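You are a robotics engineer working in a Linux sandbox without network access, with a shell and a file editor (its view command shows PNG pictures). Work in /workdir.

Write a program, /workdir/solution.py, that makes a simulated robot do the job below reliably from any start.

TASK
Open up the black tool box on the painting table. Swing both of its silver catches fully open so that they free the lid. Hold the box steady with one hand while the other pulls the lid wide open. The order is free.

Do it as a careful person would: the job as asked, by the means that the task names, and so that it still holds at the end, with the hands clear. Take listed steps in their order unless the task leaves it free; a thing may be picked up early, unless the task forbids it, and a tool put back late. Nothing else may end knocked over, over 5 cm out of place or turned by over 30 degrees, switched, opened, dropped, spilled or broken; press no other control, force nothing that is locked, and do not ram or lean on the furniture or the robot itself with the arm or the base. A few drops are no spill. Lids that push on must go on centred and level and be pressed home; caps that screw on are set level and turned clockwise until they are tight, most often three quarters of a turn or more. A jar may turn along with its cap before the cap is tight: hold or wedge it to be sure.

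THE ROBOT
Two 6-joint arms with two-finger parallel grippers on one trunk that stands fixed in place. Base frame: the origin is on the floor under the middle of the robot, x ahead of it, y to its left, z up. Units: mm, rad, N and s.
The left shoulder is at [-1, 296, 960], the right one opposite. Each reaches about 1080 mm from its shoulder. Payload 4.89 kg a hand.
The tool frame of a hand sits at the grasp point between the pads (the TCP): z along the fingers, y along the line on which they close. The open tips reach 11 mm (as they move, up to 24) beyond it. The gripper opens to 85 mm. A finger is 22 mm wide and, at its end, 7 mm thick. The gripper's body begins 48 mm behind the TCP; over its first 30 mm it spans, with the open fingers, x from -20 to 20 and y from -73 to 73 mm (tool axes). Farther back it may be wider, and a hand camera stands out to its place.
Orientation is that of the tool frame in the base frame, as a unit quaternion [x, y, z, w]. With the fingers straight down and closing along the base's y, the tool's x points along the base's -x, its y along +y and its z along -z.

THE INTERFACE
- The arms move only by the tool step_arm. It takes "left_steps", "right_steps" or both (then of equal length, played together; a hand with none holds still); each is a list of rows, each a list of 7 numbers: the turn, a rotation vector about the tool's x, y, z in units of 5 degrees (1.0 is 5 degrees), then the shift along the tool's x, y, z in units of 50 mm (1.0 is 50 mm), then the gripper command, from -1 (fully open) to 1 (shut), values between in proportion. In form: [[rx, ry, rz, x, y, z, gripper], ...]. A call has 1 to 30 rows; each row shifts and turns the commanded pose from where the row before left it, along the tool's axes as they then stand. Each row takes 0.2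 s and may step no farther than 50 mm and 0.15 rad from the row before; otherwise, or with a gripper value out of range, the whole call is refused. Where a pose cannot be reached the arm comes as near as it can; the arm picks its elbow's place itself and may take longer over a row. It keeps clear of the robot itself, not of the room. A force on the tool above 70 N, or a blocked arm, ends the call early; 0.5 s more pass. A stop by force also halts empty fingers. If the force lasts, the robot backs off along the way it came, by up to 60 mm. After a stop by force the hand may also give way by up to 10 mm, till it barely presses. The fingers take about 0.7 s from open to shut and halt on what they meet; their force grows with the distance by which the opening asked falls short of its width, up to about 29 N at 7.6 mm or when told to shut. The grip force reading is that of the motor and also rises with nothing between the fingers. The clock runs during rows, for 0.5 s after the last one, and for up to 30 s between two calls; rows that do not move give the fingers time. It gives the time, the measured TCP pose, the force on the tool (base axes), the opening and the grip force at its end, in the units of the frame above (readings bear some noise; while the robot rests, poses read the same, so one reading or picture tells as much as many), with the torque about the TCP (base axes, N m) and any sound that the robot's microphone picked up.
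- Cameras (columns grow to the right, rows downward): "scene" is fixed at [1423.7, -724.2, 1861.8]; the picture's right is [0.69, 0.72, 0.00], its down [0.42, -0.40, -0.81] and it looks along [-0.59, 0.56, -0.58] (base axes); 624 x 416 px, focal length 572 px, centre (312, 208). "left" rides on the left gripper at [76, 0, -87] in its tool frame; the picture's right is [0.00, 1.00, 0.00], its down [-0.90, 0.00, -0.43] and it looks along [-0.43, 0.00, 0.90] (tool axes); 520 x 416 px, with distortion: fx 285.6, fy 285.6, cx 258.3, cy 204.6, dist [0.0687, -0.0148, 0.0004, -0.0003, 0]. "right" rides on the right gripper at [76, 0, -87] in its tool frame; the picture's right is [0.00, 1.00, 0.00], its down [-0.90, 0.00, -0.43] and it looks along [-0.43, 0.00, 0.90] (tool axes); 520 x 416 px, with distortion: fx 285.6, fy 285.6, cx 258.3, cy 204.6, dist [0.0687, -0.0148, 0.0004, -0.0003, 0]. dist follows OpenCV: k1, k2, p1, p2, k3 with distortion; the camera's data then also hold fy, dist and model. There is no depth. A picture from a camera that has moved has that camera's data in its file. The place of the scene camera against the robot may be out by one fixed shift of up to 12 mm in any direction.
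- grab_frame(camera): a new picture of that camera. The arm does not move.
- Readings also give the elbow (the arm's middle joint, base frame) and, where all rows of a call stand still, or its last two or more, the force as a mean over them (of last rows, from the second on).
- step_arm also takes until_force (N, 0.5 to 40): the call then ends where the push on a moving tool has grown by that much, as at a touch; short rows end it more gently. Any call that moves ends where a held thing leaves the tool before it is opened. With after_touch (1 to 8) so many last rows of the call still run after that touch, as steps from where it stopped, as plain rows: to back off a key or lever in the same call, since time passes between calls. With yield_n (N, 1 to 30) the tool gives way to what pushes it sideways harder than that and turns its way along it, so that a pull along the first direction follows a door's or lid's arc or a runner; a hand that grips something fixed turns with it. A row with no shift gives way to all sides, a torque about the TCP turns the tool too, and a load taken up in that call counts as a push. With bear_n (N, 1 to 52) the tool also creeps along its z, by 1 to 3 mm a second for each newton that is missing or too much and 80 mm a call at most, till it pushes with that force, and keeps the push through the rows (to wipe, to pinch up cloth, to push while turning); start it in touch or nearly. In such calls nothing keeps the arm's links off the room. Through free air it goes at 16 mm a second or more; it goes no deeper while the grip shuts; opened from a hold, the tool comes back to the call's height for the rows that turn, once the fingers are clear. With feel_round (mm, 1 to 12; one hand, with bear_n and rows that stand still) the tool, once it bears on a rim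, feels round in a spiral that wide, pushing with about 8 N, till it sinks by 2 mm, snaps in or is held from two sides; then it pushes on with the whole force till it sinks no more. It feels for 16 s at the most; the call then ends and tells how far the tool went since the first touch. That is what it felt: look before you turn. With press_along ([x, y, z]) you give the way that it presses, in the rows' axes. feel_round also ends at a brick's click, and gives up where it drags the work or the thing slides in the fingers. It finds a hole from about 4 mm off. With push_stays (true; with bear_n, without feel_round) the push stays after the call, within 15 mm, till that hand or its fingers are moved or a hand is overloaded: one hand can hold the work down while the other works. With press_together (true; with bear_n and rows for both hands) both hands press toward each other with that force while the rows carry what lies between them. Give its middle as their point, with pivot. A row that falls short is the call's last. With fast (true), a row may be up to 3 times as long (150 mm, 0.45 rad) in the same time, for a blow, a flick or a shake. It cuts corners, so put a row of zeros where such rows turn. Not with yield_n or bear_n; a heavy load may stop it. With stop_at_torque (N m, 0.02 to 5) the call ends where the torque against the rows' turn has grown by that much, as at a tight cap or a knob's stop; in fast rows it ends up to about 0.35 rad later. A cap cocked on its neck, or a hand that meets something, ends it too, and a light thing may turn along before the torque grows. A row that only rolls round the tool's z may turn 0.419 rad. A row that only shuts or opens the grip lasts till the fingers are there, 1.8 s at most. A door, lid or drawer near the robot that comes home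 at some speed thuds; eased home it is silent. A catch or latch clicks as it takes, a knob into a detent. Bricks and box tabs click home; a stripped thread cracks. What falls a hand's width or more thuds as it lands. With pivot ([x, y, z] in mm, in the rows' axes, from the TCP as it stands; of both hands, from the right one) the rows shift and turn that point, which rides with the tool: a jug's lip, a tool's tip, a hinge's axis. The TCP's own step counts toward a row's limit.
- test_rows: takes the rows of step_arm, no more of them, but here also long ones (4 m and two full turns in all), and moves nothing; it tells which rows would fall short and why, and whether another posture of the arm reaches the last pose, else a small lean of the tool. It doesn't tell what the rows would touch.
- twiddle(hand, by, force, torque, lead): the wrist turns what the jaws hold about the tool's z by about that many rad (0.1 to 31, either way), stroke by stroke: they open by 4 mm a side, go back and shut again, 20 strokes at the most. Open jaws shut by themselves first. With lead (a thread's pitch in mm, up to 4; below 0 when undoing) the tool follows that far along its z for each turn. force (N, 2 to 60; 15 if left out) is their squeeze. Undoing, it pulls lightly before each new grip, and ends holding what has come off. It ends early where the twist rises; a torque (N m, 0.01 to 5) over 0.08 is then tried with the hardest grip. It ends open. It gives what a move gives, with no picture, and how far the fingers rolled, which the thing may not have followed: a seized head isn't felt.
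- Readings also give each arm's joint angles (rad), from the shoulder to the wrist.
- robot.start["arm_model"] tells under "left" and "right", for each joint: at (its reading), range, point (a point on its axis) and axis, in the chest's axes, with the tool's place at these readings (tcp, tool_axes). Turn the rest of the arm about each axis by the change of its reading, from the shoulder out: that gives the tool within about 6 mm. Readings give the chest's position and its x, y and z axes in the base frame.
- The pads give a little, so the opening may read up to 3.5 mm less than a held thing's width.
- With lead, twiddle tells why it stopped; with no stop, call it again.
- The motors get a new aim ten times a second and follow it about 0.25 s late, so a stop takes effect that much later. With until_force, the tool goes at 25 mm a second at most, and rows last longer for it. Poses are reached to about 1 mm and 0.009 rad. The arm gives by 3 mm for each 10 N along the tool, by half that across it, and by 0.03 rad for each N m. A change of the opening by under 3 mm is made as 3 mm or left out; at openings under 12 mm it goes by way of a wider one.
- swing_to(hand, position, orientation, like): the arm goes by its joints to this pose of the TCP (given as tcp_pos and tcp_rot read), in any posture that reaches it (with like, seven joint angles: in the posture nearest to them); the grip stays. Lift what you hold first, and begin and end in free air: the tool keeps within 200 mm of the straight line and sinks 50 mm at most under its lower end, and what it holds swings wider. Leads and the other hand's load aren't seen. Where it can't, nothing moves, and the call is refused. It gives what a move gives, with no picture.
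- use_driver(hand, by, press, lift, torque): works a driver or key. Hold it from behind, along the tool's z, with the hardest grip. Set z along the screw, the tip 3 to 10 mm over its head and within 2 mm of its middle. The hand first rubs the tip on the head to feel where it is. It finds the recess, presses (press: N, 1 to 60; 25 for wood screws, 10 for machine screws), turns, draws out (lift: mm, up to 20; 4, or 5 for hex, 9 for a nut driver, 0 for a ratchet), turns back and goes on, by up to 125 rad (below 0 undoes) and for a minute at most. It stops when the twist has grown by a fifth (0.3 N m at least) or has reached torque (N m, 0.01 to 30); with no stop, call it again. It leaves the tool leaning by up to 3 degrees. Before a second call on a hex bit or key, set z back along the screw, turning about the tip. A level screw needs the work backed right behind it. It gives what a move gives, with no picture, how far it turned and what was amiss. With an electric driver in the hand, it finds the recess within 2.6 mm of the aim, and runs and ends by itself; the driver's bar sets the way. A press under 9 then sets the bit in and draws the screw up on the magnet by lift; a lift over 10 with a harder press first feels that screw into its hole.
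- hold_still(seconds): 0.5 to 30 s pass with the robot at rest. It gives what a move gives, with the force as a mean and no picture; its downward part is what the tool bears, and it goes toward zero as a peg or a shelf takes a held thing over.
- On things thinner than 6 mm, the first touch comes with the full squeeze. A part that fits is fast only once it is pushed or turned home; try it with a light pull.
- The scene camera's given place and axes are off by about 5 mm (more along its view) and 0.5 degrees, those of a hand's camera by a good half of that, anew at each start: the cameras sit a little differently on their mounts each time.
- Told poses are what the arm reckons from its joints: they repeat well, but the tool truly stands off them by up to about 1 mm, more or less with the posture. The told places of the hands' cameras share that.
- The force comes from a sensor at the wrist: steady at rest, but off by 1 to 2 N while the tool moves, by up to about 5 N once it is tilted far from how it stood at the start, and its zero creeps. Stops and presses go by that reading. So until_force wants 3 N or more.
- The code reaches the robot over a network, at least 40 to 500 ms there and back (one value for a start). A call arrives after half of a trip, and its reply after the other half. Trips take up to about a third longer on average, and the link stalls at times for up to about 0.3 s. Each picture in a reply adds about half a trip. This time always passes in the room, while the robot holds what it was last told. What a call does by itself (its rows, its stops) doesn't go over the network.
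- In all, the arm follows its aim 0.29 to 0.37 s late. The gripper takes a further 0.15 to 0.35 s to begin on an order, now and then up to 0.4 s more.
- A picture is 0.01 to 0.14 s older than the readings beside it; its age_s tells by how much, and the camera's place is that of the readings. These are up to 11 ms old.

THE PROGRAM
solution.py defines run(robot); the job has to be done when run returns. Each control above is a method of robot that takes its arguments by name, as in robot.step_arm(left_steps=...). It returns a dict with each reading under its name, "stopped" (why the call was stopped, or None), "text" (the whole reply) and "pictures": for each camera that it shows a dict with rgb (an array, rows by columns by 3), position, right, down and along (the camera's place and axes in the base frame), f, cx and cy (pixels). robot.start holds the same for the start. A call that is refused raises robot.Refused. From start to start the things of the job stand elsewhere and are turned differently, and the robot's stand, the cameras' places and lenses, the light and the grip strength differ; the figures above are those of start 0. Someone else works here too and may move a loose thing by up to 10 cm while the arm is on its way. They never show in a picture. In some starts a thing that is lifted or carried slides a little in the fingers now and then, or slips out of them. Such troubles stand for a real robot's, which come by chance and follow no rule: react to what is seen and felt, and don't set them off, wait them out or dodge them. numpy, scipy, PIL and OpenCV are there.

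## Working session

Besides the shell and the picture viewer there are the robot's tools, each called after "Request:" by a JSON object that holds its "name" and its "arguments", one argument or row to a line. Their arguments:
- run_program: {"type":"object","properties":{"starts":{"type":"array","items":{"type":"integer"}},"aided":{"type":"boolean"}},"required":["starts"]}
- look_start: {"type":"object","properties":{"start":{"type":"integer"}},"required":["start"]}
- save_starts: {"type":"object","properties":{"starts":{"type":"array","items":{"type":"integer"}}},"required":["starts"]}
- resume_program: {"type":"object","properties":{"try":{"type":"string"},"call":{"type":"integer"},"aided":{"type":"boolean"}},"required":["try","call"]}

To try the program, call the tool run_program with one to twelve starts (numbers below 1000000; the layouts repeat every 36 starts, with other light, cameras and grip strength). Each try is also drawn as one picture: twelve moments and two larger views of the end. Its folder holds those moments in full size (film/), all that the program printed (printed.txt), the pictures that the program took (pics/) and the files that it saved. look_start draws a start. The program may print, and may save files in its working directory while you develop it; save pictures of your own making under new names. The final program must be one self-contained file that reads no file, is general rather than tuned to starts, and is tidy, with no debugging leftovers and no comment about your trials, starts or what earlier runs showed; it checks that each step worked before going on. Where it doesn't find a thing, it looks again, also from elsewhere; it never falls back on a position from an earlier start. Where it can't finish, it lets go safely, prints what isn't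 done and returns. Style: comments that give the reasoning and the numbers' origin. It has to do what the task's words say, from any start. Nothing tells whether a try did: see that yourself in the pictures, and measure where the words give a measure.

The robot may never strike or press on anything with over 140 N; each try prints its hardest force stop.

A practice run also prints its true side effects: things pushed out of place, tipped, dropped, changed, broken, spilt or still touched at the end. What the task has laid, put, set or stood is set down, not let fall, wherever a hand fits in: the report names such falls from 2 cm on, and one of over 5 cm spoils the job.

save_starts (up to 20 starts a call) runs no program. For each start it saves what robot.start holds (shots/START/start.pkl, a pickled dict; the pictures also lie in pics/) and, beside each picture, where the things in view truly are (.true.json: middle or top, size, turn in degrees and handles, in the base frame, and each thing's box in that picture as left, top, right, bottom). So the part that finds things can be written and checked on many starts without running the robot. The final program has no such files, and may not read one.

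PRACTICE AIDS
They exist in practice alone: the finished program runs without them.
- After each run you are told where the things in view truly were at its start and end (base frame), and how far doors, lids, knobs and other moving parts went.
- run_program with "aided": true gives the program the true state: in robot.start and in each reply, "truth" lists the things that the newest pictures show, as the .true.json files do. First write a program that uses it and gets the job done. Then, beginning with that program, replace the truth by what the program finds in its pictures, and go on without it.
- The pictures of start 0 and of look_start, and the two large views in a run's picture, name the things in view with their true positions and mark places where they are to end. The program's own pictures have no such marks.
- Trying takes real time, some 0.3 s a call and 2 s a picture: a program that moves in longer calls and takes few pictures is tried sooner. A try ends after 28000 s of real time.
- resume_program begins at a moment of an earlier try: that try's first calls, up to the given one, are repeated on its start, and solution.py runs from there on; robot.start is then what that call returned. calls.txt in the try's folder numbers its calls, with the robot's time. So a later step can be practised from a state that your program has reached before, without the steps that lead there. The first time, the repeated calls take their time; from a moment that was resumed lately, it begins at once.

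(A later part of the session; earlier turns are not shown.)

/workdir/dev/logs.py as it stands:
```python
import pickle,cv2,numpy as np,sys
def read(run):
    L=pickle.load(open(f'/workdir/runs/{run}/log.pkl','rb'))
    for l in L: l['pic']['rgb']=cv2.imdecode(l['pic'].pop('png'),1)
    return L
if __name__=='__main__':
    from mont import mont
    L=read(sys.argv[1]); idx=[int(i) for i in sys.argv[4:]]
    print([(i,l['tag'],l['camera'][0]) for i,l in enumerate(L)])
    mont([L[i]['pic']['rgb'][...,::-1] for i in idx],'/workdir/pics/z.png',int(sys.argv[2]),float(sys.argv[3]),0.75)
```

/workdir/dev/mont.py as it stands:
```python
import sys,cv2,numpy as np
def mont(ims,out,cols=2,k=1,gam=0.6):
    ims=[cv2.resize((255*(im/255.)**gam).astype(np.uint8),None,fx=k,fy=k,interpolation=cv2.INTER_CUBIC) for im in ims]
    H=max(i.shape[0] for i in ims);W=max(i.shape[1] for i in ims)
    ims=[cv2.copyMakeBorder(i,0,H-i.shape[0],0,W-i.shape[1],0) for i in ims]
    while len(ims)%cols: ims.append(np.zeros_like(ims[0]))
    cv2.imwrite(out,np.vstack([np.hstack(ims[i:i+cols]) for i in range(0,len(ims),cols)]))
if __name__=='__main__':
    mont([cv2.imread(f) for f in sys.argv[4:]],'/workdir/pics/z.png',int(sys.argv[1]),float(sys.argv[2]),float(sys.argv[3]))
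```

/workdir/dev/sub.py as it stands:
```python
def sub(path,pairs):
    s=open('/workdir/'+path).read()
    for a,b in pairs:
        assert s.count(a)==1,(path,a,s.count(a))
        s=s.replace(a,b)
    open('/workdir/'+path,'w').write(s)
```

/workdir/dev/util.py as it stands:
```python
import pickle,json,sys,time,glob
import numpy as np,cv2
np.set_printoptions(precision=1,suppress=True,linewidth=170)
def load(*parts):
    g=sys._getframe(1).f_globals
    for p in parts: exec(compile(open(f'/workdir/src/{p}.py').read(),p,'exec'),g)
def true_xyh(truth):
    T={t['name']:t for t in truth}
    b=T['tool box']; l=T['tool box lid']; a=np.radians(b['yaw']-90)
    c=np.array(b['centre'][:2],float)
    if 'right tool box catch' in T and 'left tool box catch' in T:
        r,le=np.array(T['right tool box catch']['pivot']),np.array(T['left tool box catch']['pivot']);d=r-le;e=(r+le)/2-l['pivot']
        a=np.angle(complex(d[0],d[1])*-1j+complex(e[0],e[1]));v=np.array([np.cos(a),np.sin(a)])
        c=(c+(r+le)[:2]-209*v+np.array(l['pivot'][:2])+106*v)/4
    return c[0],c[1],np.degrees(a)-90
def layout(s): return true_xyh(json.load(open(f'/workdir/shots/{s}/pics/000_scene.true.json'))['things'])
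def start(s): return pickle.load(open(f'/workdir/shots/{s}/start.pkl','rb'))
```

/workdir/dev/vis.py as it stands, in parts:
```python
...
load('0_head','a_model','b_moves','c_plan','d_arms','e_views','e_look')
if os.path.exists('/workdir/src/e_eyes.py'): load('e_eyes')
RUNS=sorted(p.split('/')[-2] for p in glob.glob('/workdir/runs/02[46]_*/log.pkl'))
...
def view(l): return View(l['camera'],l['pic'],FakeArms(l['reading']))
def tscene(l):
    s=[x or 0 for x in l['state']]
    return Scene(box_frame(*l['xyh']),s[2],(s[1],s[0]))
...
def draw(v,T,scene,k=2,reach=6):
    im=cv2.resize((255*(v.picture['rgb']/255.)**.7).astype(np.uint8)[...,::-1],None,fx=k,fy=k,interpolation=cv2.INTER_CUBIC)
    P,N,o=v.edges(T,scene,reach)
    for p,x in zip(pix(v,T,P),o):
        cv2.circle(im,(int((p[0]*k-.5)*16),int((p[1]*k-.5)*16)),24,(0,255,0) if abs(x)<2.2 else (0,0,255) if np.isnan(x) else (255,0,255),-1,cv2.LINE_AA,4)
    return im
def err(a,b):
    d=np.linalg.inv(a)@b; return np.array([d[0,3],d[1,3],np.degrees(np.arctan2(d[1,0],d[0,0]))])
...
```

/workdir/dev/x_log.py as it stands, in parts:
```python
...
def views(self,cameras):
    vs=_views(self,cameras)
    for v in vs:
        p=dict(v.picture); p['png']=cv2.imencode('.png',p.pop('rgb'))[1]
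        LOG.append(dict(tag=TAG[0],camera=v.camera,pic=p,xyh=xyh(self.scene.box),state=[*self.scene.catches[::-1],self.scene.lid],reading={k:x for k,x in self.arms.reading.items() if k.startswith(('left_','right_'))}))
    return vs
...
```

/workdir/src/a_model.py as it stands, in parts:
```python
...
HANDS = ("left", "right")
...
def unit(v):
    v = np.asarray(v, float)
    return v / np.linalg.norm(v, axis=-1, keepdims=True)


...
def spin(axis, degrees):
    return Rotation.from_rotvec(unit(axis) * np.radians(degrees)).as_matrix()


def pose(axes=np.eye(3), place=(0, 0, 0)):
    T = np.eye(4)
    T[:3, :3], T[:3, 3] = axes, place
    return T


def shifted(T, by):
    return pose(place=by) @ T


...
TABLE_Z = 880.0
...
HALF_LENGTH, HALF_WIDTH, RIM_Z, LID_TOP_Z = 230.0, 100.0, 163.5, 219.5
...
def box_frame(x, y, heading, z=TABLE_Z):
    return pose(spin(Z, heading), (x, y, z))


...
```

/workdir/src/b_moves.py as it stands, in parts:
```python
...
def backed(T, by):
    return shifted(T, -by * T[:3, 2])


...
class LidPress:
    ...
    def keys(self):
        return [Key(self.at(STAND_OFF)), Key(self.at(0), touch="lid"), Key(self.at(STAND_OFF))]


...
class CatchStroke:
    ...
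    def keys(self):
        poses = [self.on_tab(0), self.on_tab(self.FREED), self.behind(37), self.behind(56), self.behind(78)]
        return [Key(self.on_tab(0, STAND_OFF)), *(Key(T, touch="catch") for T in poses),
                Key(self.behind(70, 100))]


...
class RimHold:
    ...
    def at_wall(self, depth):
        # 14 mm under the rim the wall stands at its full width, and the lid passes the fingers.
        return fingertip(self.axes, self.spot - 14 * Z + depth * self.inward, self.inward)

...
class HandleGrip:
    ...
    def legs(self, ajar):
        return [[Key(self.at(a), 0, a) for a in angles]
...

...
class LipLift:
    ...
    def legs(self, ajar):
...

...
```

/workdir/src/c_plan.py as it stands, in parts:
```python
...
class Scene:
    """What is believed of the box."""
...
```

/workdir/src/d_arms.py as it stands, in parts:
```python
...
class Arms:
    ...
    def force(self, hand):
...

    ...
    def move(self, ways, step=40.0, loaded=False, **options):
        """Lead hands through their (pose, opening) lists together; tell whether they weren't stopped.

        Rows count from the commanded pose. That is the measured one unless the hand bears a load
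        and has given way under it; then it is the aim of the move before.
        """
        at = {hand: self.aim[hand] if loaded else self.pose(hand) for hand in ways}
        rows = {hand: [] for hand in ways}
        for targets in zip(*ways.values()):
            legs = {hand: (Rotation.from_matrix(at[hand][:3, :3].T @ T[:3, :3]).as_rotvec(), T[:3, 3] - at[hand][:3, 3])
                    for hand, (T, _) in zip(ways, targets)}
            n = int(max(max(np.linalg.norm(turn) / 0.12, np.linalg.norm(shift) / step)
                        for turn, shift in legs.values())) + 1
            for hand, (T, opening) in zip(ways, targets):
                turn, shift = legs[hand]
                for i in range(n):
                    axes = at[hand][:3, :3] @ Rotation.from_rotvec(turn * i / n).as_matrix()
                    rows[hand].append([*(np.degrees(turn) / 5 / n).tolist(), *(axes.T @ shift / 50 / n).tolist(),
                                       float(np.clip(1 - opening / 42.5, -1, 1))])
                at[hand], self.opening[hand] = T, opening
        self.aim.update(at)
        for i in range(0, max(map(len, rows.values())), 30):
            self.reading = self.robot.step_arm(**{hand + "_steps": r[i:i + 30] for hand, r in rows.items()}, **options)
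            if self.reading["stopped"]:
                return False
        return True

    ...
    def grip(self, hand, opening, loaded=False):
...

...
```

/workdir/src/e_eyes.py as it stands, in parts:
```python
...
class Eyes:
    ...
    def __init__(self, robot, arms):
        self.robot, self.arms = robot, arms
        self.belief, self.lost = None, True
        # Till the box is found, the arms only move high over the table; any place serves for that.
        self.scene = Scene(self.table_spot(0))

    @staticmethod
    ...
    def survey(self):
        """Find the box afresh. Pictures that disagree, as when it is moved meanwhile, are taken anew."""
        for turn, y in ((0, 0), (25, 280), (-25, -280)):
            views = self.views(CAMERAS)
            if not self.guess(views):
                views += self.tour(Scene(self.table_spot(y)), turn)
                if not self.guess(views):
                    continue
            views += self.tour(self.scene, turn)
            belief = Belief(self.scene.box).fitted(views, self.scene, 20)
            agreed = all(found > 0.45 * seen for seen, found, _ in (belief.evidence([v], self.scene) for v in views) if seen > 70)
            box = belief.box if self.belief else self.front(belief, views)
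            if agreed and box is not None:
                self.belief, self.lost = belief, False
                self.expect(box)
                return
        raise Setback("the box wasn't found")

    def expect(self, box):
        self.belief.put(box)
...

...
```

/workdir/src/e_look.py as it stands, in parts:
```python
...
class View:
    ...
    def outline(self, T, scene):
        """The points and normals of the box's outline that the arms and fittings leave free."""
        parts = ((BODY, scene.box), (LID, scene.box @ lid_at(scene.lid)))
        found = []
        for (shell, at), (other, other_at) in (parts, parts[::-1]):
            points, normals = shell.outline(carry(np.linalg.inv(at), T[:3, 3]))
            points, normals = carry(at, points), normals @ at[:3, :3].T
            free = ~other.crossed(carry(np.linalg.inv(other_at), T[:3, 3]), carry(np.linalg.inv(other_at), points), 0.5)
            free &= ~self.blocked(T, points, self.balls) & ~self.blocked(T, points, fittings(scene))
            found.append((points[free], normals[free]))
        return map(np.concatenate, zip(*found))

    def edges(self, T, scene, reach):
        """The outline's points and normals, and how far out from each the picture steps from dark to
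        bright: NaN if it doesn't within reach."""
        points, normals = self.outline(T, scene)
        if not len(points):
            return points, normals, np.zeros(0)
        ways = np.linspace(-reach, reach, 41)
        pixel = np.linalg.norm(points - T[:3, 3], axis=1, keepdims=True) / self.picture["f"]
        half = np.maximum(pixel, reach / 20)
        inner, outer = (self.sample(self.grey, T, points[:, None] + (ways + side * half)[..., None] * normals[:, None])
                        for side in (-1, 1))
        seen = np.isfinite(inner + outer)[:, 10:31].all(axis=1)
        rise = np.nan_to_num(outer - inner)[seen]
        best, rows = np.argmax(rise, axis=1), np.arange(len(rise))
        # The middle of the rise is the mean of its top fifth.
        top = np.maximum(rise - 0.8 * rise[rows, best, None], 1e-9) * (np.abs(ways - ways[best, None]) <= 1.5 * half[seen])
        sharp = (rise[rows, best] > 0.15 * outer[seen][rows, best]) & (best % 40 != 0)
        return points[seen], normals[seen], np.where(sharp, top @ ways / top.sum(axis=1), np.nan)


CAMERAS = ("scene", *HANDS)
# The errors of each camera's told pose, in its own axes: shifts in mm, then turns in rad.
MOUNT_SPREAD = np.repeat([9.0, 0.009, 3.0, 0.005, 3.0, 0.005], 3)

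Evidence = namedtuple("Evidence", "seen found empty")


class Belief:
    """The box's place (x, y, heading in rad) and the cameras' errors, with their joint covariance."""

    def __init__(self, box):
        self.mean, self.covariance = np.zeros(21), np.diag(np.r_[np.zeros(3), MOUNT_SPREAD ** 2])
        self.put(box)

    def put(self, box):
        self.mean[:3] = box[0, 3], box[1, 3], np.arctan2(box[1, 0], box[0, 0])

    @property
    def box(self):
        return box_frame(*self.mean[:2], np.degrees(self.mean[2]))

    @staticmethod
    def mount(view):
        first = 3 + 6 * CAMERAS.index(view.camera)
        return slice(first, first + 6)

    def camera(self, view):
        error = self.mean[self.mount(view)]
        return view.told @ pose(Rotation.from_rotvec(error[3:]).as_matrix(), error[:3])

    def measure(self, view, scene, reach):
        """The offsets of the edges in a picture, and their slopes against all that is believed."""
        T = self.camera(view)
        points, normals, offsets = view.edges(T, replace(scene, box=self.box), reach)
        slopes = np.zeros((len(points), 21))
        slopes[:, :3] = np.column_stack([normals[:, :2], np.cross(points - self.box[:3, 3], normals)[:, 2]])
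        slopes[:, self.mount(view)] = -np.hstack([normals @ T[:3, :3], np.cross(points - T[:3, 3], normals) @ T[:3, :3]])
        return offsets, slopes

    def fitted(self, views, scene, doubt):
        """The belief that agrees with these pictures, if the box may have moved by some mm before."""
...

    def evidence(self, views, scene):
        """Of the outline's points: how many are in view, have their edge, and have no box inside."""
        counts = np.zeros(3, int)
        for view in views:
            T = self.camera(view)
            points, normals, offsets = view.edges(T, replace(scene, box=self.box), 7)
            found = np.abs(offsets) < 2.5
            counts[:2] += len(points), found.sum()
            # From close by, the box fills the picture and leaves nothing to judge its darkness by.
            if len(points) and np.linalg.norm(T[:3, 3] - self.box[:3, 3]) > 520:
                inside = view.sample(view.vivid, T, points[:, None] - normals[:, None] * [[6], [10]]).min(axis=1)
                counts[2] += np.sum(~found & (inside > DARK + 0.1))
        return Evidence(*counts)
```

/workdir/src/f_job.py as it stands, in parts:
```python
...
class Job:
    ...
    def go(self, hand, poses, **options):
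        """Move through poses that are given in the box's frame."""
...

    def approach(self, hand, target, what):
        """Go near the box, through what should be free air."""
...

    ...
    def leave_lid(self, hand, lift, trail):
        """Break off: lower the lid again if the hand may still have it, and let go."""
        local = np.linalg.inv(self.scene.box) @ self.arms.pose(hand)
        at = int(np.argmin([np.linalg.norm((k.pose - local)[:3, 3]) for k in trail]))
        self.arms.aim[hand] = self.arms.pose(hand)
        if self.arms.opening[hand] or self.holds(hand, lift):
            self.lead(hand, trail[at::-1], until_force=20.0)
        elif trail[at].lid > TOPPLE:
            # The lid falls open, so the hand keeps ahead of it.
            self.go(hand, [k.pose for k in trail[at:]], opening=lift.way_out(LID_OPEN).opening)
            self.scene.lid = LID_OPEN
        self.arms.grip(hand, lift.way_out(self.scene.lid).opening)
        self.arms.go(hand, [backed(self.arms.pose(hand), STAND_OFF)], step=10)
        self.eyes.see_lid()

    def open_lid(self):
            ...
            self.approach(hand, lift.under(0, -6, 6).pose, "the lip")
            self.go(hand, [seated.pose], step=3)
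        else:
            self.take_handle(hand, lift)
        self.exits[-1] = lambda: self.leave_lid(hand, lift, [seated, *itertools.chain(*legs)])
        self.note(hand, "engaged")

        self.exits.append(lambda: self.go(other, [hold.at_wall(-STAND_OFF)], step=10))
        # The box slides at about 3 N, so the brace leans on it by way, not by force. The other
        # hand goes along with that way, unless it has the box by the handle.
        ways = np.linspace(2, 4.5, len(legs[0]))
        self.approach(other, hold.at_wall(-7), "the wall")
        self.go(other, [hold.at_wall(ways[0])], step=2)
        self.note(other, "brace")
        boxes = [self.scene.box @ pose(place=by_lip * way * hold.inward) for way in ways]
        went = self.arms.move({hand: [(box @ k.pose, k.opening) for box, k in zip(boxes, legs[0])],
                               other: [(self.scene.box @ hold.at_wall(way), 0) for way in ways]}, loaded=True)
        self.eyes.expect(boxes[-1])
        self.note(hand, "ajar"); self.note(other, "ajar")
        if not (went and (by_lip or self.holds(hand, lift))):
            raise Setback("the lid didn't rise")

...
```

```bash
cd /workdir/dev && cp ../src/e_look.py /tmp/e_look_old.py && python3 - <<'E'
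s=open('/workdir/src/e_look.py').read()
a=s.index('CAMERAS = ('); b=s.index('    def evidence(')
s=s[:a]+'''CAMERAS = ("scene", *HANDS)
# The errors of a camera's told pose, in its own axes: three shifts in mm, three turns in rad.
# Those of its mount last for the whole start; those of the arm differ from picture to picture.
MOUNT_SPREAD = np.repeat([9.0, 0.009, 3.0, 0.005, 3.0, 0.005], 3)
ARM_SPREAD = np.repeat([0.7, 0.003], 3)
Evidence = namedtuple("Evidence", "seen found empty")


class Belief:
    """The box's place (x, y, heading in rad), the errors of the three mounts, and those of the
    pictures that it was last fitted to, with their joint covariance."""
    LASTING = 21

    def __init__(self, box):
        self.mean, self.covariance = np.zeros(self.LASTING), np.diag(np.r_[np.zeros(3), MOUNT_SPREAD ** 2])
        self.views = []
        self.put(box)

    def put(self, box):
        self.mean[:3] = box[0, 3], box[1, 3], np.arctan2(box[1, 0], box[0, 0])

    @property
    def box(self):
        return box_frame(*self.mean[:2], np.degrees(self.mean[2]))

    def errors(self, view):
        """The matrix that sums up this view's errors from the mean."""
        firsts = [3 + 6 * CAMERAS.index(view.camera)]
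        if view in self.views:
            firsts.append(self.LASTING + 6 * self.views.index(view))
        return sum(np.eye(6, len(self.mean), first) for first in firsts)

    def camera(self, view):
        error = self.errors(view) @ self.mean
        return view.told @ pose(Rotation.from_rotvec(error[3:]).as_matrix(), error[:3])

    def measure(self, view, scene, reach):
        """The offsets of the edges in a picture, and their slopes against all that is believed."""
        T = self.camera(view)
        points, normals, offsets = view.edges(T, replace(scene, box=self.box), reach)
        slopes = -np.hstack([normals @ T[:3, :3], np.cross(points - T[:3, 3], normals) @ T[:3, :3]]) @ self.errors(view)
        slopes[:, :3] = np.column_stack([normals[:, :2], np.cross(points - self.box[:3, 3], normals)[:, 2]])
        return offsets[np.isfinite(offsets)], slopes[np.isfinite(offsets)]

    def fitted(self, views, scene, doubt):
        """The belief that agrees with these pictures, if the box may have moved by some mm before."""
        new, n = Belief(self.box), self.LASTING
        new.views = [view for view in views if view.camera in HANDS]
        prior = np.r_[self.mean[:n], np.zeros(6 * len(new.views))]
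        covariance = np.diag(np.r_[doubt, doubt, doubt / HALF_LENGTH, np.zeros(n - 3), np.tile(ARM_SPREAD, len(new.views))] ** 2)
        covariance[:n, :n] += self.covariance[:n, :n]
        new.mean, known = prior.copy(), np.linalg.inv(covariance)
        for reach in (*(r for r in (36, 36, 24) if r <= 3 * doubt), 14, 8, 5, 5):
            offsets, slopes = map(np.concatenate, zip(*(new.measure(view, scene, reach) for view in views)))
            step = np.zeros(len(prior))
            for scale in reach * np.array([0.8, 0.5, 0.35, 0.25, 0.25]):
                # Stray edges lose their weight. Neighbouring points err alike, so each counts as 3 mm off.
                weights = 1 / (1 + ((offsets - slopes @ step) / scale) ** 2) ** 2 / POINT ** 2
                normal = known + slopes.T * weights @ slopes
                step = np.linalg.solve(normal, slopes.T @ (weights * offsets) + known @ (prior - new.mean))
            new.mean += step
        new.covariance = np.linalg.inv(normal)
        return new

'''+s[b:]
open('/workdir/src/e_look.py','w').write(s)
E
cat > t.py <<'E'
from vis import *
import vis
np.set_printoptions(precision=2)
D=[]
for r in sorted(p.split('/')[-2] for p in glob.glob('/workdir/runs/027_*/log.pkl')):
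    L=read(r); D.append((Scene(box_frame(*layout(int(r[-3:])%36))),[view(l) for l in L[:7]],[view(l) for l in L[7:10]]))
for r in RUNS[4:]:
    L=read(r); D.append((tscene(L[3]),[view(l) for l in L[3:8]],[view(l) for l in L[8:11]]))
for arm,pt in (((.01,1e-5),4),((.7,.003),4),((.7,.003),2),((.5,.002),2),((1,.004),3),((.5,.004),1.5)):
    vis.ARM_SPREAD=np.repeat(arm,3); vis.POINT=pt; E=[];F=[];S=[]
    for sc,vs,cs in D:
        b=Belief(shifted(sc.box,(3,-3,0))).fitted(vs,sc,20); E.append(np.r_[(b.box-sc.box)[:2,3],err(sc.box,b.box)[2]])
        S.append(min(e.found/e.seen for e in (b.evidence([v],sc) for v in vs) if e.seen>70))
        b=b.fitted(cs,sc,5); F.append(np.r_[(b.box-sc.box)[:2,3],err(sc.box,b.box)[2]])
    E,F=np.array(E),np.array(F); rms=lambda x:np.sqrt((x**2).mean(0))
    print(arm,pt,'survey',rms(E[:12]),rms(E[12:]),np.abs(E).max(0),'check',rms(F[:12]),rms(F[12:]),np.abs(F).max(0),np.sort(S)[:4])
E
python3 t.py
```

```text
(0.01, 1e-05) 4 survey [0.88 1.09 0.13] [1.23 1.34 0.13] [2.77 3.49 0.27] check [1.11 1.01 0.16] [1.13 1.16 0.14] [2.57 3.16 0.38] [0.36 0.45 0.46 0.47]
(0.7, 0.003) 4 survey [1.02 0.73 0.13] [0.66 1.21 0.12] [1.6  3.01 0.25] check [1.18 0.64 0.15] [0.63 1.03 0.12] [2.35 2.58 0.29] [0.61 0.63 0.64 0.65]
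(0.7, 0.003) 2 survey [1.   0.77 0.14] [1.34 1.16 0.1 ] [3.85 3.04 0.24] check [1.12 0.63 0.12] [0.96 1.15 0.11] [2.48 2.56 0.23] [0.6  0.61 0.64 0.64]
(0.5, 0.002) 2 survey [0.98 0.72 0.11] [0.69 1.16 0.09] [1.52 2.96 0.2 ] check [1.06 0.63 0.13] [0.57 1.05 0.11] [1.94 2.7  0.23] [0.61 0.62 0.64 0.64]
(1, 0.004) 3 survey [1.07 0.66 0.13] [0.93 1.29 0.11] [2.11 3.1  0.24] check [1.19 0.55 0.14] [0.85 1.14 0.13] [2.38 2.49 0.26] [0.61 0.62 0.64 0.65]
(0.5, 0.004) 1.5 survey [1.   0.68 0.16] [1.21 1.66 0.11] [2.81 4.22 0.3 ] check [1.1  0.76 0.15] [0.7  1.5  0.12] [2.04 3.5  0.34] [0.48 0.6  0.64 0.65]
```

```bash
cd /workdir/dev && sed -i 's/ARM_SPREAD = np.repeat(\[0.7, 0.003\], 3)/ARM_SPREAD = np.repeat([0.5, 0.0025], 3)/; s#/ POINT \*\* 2#/ 3 ** 2#' ../src/e_look.py && cat > t.py <<'E'
from vis import *
from mont import mont
S=[]
for r in sorted(p.split('/')[-2] for p in glob.glob('/workdir/runs/027_*/log.pkl')):
    L=read(r); sc=Scene(box_frame(*layout(int(r[-3:])%36))); vs=[view(l) for l in L[:7]]
    b=Belief(sc.box).fitted(vs,sc,20)
    for v in vs:
        e=b.evidence([v],sc)
        if e.seen>70 and v.camera!='scene': S.append((e.found/e.seen,r,draw(v,b.camera(v),replace(sc,box=b.box),1.6,7)[:560]))
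S.sort(key=lambda s:s[0]); print([(round(s[0],2),s[1]) for s in S[:8]])
mont([s[2] for s in S[:4]],'../pics/z.png',2,1,1)
E
python3 t.py
```

```text
[(np.float64(0.63), '027_start134'), (np.float64(0.69), '027_start134'), (np.float64(0.69), '027_start140'), (np.float64(0.73), '027_start114'), (np.float64(0.73), '027_start120'), (np.float64(0.75), '027_start120'), (np.float64(0.76), '027_start120'), (np.float64(0.76), '027_start143')]
```

View /workdir/pics/z.png

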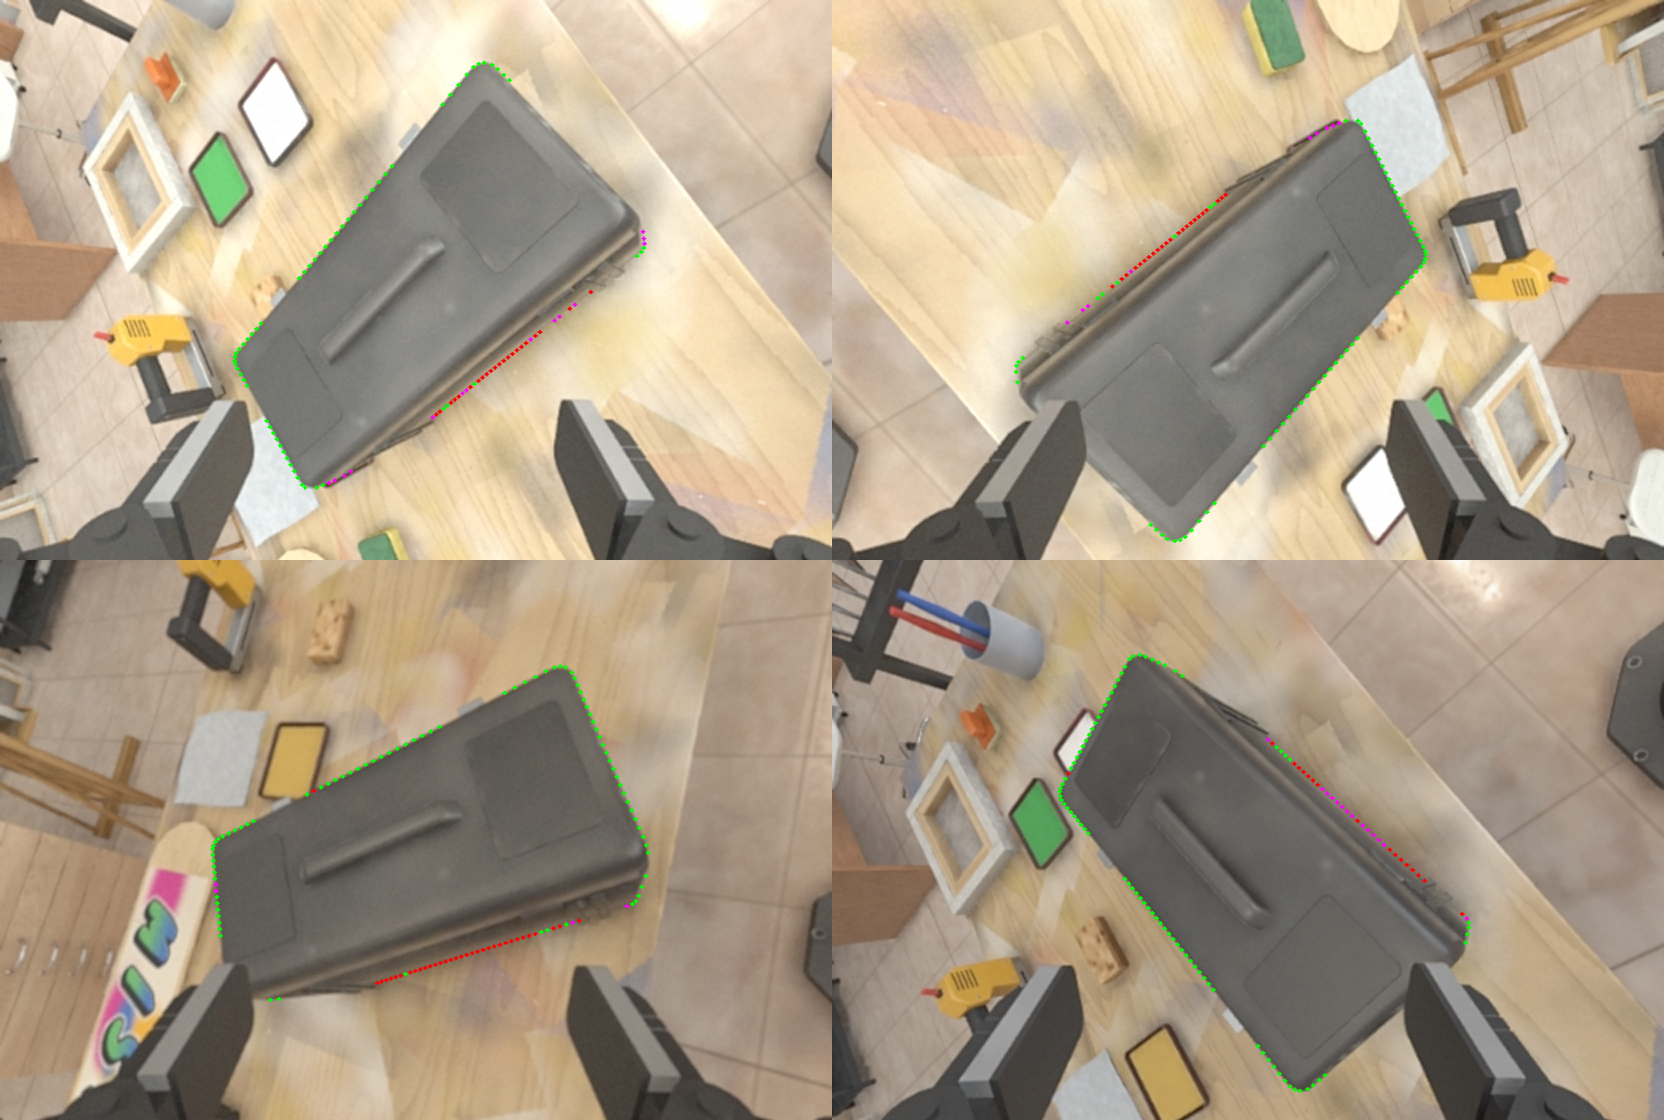

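```bash
cd /workdir/dev && python3 - <<'E'
from sub import sub
sub('src/e_look.py',[('''            found.append((points[free], normals[free]))
''','''            # Seen steeply, the foot of the wall melts into its shadow.
            free &= (points[:, 2] > TABLE_Z + 5) | (unit(T[:3, 3] - points)[:, 2] < STEEP)
            found.append((points[free], normals[free]))
'''),('> 0.15 * outer','> CONTRAST * outer')])
E
cat > t.py <<'E'
from vis import *
import vis
np.set_printoptions(precision=2)
D=[]
for r in sorted(p.split('/')[-2] for p in glob.glob('/workdir/runs/027_*/log.pkl')):
    L=read(r); D.append((Scene(box_frame(*layout(int(r[-3:])%36))),[view(l) for l in L[:7]],[view(l) for l in L[7:10]]))
for r in RUNS[4:]:
    L=read(r); D.append((tscene(L[3]),[view(l) for l in L[3:8]],[view(l) for l in L[8:11]]))
for st,c in ((1,.15),(.85,.15),(.75,.15),(0,.15),(1,.22),(.85,.22),(.85,.1)):
    vis.STEEP=st; vis.CONTRAST=c; E=[];F=[];S=[];U=[]
    for sc,vs,cs in D:
        b=Belief(shifted(sc.box,(3,-3,0))).fitted(vs,sc,20); E.append(np.r_[(b.box-sc.box)[:2,3],err(sc.box,b.box)[2]])
        S.append(min(e.found/e.seen for e in (b.evidence([v],sc) for v in vs) if e.seen>70))
        b=b.fitted(cs,sc,5); F.append(np.r_[(b.box-sc.box)[:2,3],err(sc.box,b.box)[2]]); e=b.evidence(cs,sc); U.append(e.found/e.seen)
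    E,F=np.array(E),np.array(F); rms=lambda x:np.sqrt((x**2).mean(0))
    print(st,c,'survey',rms(E[:12]),rms(E[12:]),np.abs(E).max(0),'check',rms(F[:12]),rms(F[12:]),np.abs(F).max(0),np.sort(S)[:3],np.sort(U)[:2],F.mean(0))
E
python3 t.py
```

```text
1 0.15 survey [0.99 0.72 0.12] [0.64 1.19 0.11] [1.49 2.98 0.23] check [1.11 0.63 0.14] [0.59 1.04 0.12] [2.13 2.64 0.25] [0.61 0.63 0.64] [0.65 0.73] [ 0.23 -0.28 -0.04]
0.85 0.15 survey [0.97 0.75 0.13] [0.62 1.19 0.13] [1.47 2.94 0.29] check [1.08 0.64 0.2 ] [0.58 1.06 0.13] [2.04 2.57 0.51] [0.7  0.78 0.78] [0.65 0.79] [ 0.21 -0.35 -0.01]
0.75 0.15 survey [0.94 0.77 0.14] [0.61 1.19 0.14] [1.47 2.95 0.32] check [0.99 0.66 0.2 ] [0.62 1.04 0.16] [1.66 2.45 0.53] [0.58 0.7  0.81] [0.67 0.77] [ 0.26 -0.35 -0.02]
0 0.15 survey [0.98 0.77 0.15] [0.61 1.19 0.14] [1.5  2.95 0.32] check [1.   0.66 0.2 ] [0.63 1.05 0.17] [1.56 2.45 0.51] [0.56 0.7  0.81] [0.67 0.78] [ 0.27 -0.35 -0.02]
1 0.22 survey [1.   0.72 0.12] [0.65 1.2  0.11] [1.47 2.95 0.24] check [1.09 0.64 0.15] [0.6  1.06 0.12] [2.05 2.6  0.26] [0.57 0.59 0.61] [0.51 0.62] [ 0.24 -0.32 -0.03]
0.85 0.22 survey [0.97 0.75 0.14] [0.61 1.19 0.13] [1.47 2.95 0.29] check [1.06 0.68 0.21] [0.58 1.06 0.13] [1.96 2.55 0.5 ] [0.66 0.71 0.71] [0.54 0.7 ] [ 0.22 -0.36 -0.01]
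0.85 0.1 survey [0.97 0.76 0.13] [0.61 1.19 0.13] [1.47 2.94 0.29] check [1.1  0.59 0.22] [0.59 1.04 0.13] [2.19 2.5  0.55] [0.71 0.8  0.82] [0.73 0.83] [ 0.21 -0.32 -0.  ]
```

```bash
cd /workdir/dev && python3 - <<'E'
from sub import sub
sub('src/e_look.py',[('''            # Seen steeply, the foot of the wall melts into its shadow.
            free &= (points[:, 2] > TABLE_Z + 5) | (unit(T[:3, 3] - points)[:, 2] < STEEP)
''',''),('> CONTRAST * outer','> 0.12 * outer')])
sub('src/d_arms.py',[('''            if self.reading["stopped"]:
''','''            if self.reading["stopped"]:
                self.aim.update({hand: self.pose(hand) for hand in ways})
''')])
sub('src/f_job.py',[('''        self.arms.aim[hand] = self.arms.pose(hand)
''',''),
('''        # The box slides at about 3 N, so the brace leans on it by way, not by force. The other
        # hand goes along with that way, unless it has the box by the handle.
        ways = np.linspace(2, 4.5, len(legs[0]))
        self.approach(other, hold.at_wall(-7), "the wall")
        self.go(other, [hold.at_wall(ways[0])], step=2)
''','''        # Unless it is gripped by the handle, the box slides at 3 N, too little to be felt for sure.
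        # So the brace stays on it by a slight way of its own, and a finger under the lip goes along.
        self.approach(other, hold.at_wall(-7), "the wall")
        self.go(other, [hold.at_wall(3 if by_lip else 8)], step=2, until_force=4.0)
        depth = (np.linalg.inv(self.scene.box) @ self.arms.aim[other] - hold.at_wall(0))[:3, 3] @ hold.inward
        ways = depth + np.linspace(0.5, 2.5, len(legs[0]))
'''),('self.note(other, "brace")','self.note(other, "brace", depth)')])
sub('src/e_eyes.py',[('''        self.belief, self.lost = None, True
''','''        self.belief, self.lost = None, True
        # Each new try looks from another side, and if need be at another part of the table.
        self.tries = itertools.cycle(((0, 0), (25, 280), (-25, -280)))
'''),('for turn, y in ((0, 0), (25, 280), (-25, -280)):','for turn, y in itertools.islice(self.tries, 3):')])
E
cat > x_fault.py <<'E'

FAULTS={12:'moved',22:'moved_lid',25:'slip40',34:'slip85',28:'lipmiss',35:'lipback',21:'tab_out',24:'tab_in',29:'blind',2:'slideslip',9:'tour',27:'handlemiss'}
SPOTS={12:(717,236),22:(768,274),25:(775,338),34:(754,203),28:(827,-168),35:(747,191),21:(768,103),24:(848,-42),29:(804,-66),2:(796,-21),9:(854,264),27:(843,97)}
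FAULT=[None];STEP=[None]
def fire(name):
    if FAULT[0]==name: FAULT[0]=None; print('*** fault',name); return True
def hook(cls,name):
    def deco(f):
        old=getattr(cls,name); setattr(cls,name,lambda self,*a,**k:f(old,self,*a,**k))
    return deco
def corrupt(job,u,v,t=0,home=False):
    b=job.scene.box; job.eyes.expect(b@pose(spin(Z,t),(u,v,0)))
    if home: job.home=job.scene.box@np.linalg.inv(b)@job.home
@hook(Job,'__init__')
def _(old,self,robot):
    c=[t for t in robot.start['truth'] if t['name']=='tool box'][0]['centre'][:2]
    FAULT[0]=FAULTS[min(SPOTS,key=lambda k:np.hypot(*np.subtract(SPOTS[k],c)))]; old(self,robot)
@hook(Job,'open_catch')
def _(old,self,i):
    STEP[0]='catch'
    if fire('moved'): corrupt(self,70,60,8,True)
    old(self,i)
@hook(Job,'open_lid')
def _(old,self):
    STEP[0]='lid'
    if fire('moved_lid'): corrupt(self,-28,0,0,True)
    old(self)
@hook(Job,'look')
def _(old,self,hands):
    old(self,hands)
    if STEP[0]=='lid':
        if fire('lipmiss'): corrupt(self,0,9)
        if fire('handlemiss'): corrupt(self,0,22)
    elif len(hands)==1:
        if fire('tab_out'): corrupt(self,0,14)
        if fire('tab_in'): corrupt(self,0,-14)
@hook(Job,'lead')
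def _(old,self,hand,keys,**k):
    if fire('slip40') or (keys[-1].lid>100 and fire('slip85')):
        n=len(keys)*6//10 if keys[-1].lid<100 else 9
        return old(self,hand,keys[:n]+[keys[n]._replace(opening=50)]*5+[x._replace(pose=backed(x.pose,45),opening=50) for x in keys[n:n+1]]+[x._replace(pose=backed(x.pose,45)) for x in keys[n:n+1]*6+keys[n:]],**k)
    r=old(self,hand,keys,**k)
    return r and not fire('lipback')
@hook(Eyes,'guess')
def _(old,self,views): return False if fire('blind') else old(self,views)
@hook(Eyes,'tour')
def _(old,self,*a):
    vs=old(self,*a)
    if fire('tour'):
        for v in vs[2:]: v.told=shifted(v.told,(30,-35,0))
    return vs
@hook(Arms,'go')
def _(old,self,hand,poses,*a,**k):
    if k.get('step')==8 and k.get('loaded') and len(poses)>8 and fire('slideslip'):
        old(self,hand,poses[:2],*a,**k); self.grip(hand,46); old(self,hand,[shifted(p,30*Z) for p in [poses[1]]+poses[1:]],*a,**k); return True
    return old(self,hand,poses,*a,**k)
E
echo 'python3 /workdir/dev/build.py 0_head a_model b_moves c_plan d_arms e_views e_look e_eyes f_job x_dbg x_log x_fault' > fault.sh; sh fault.sh; cd ..; python3 -c "import solution"
```

```text
(no output)
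```

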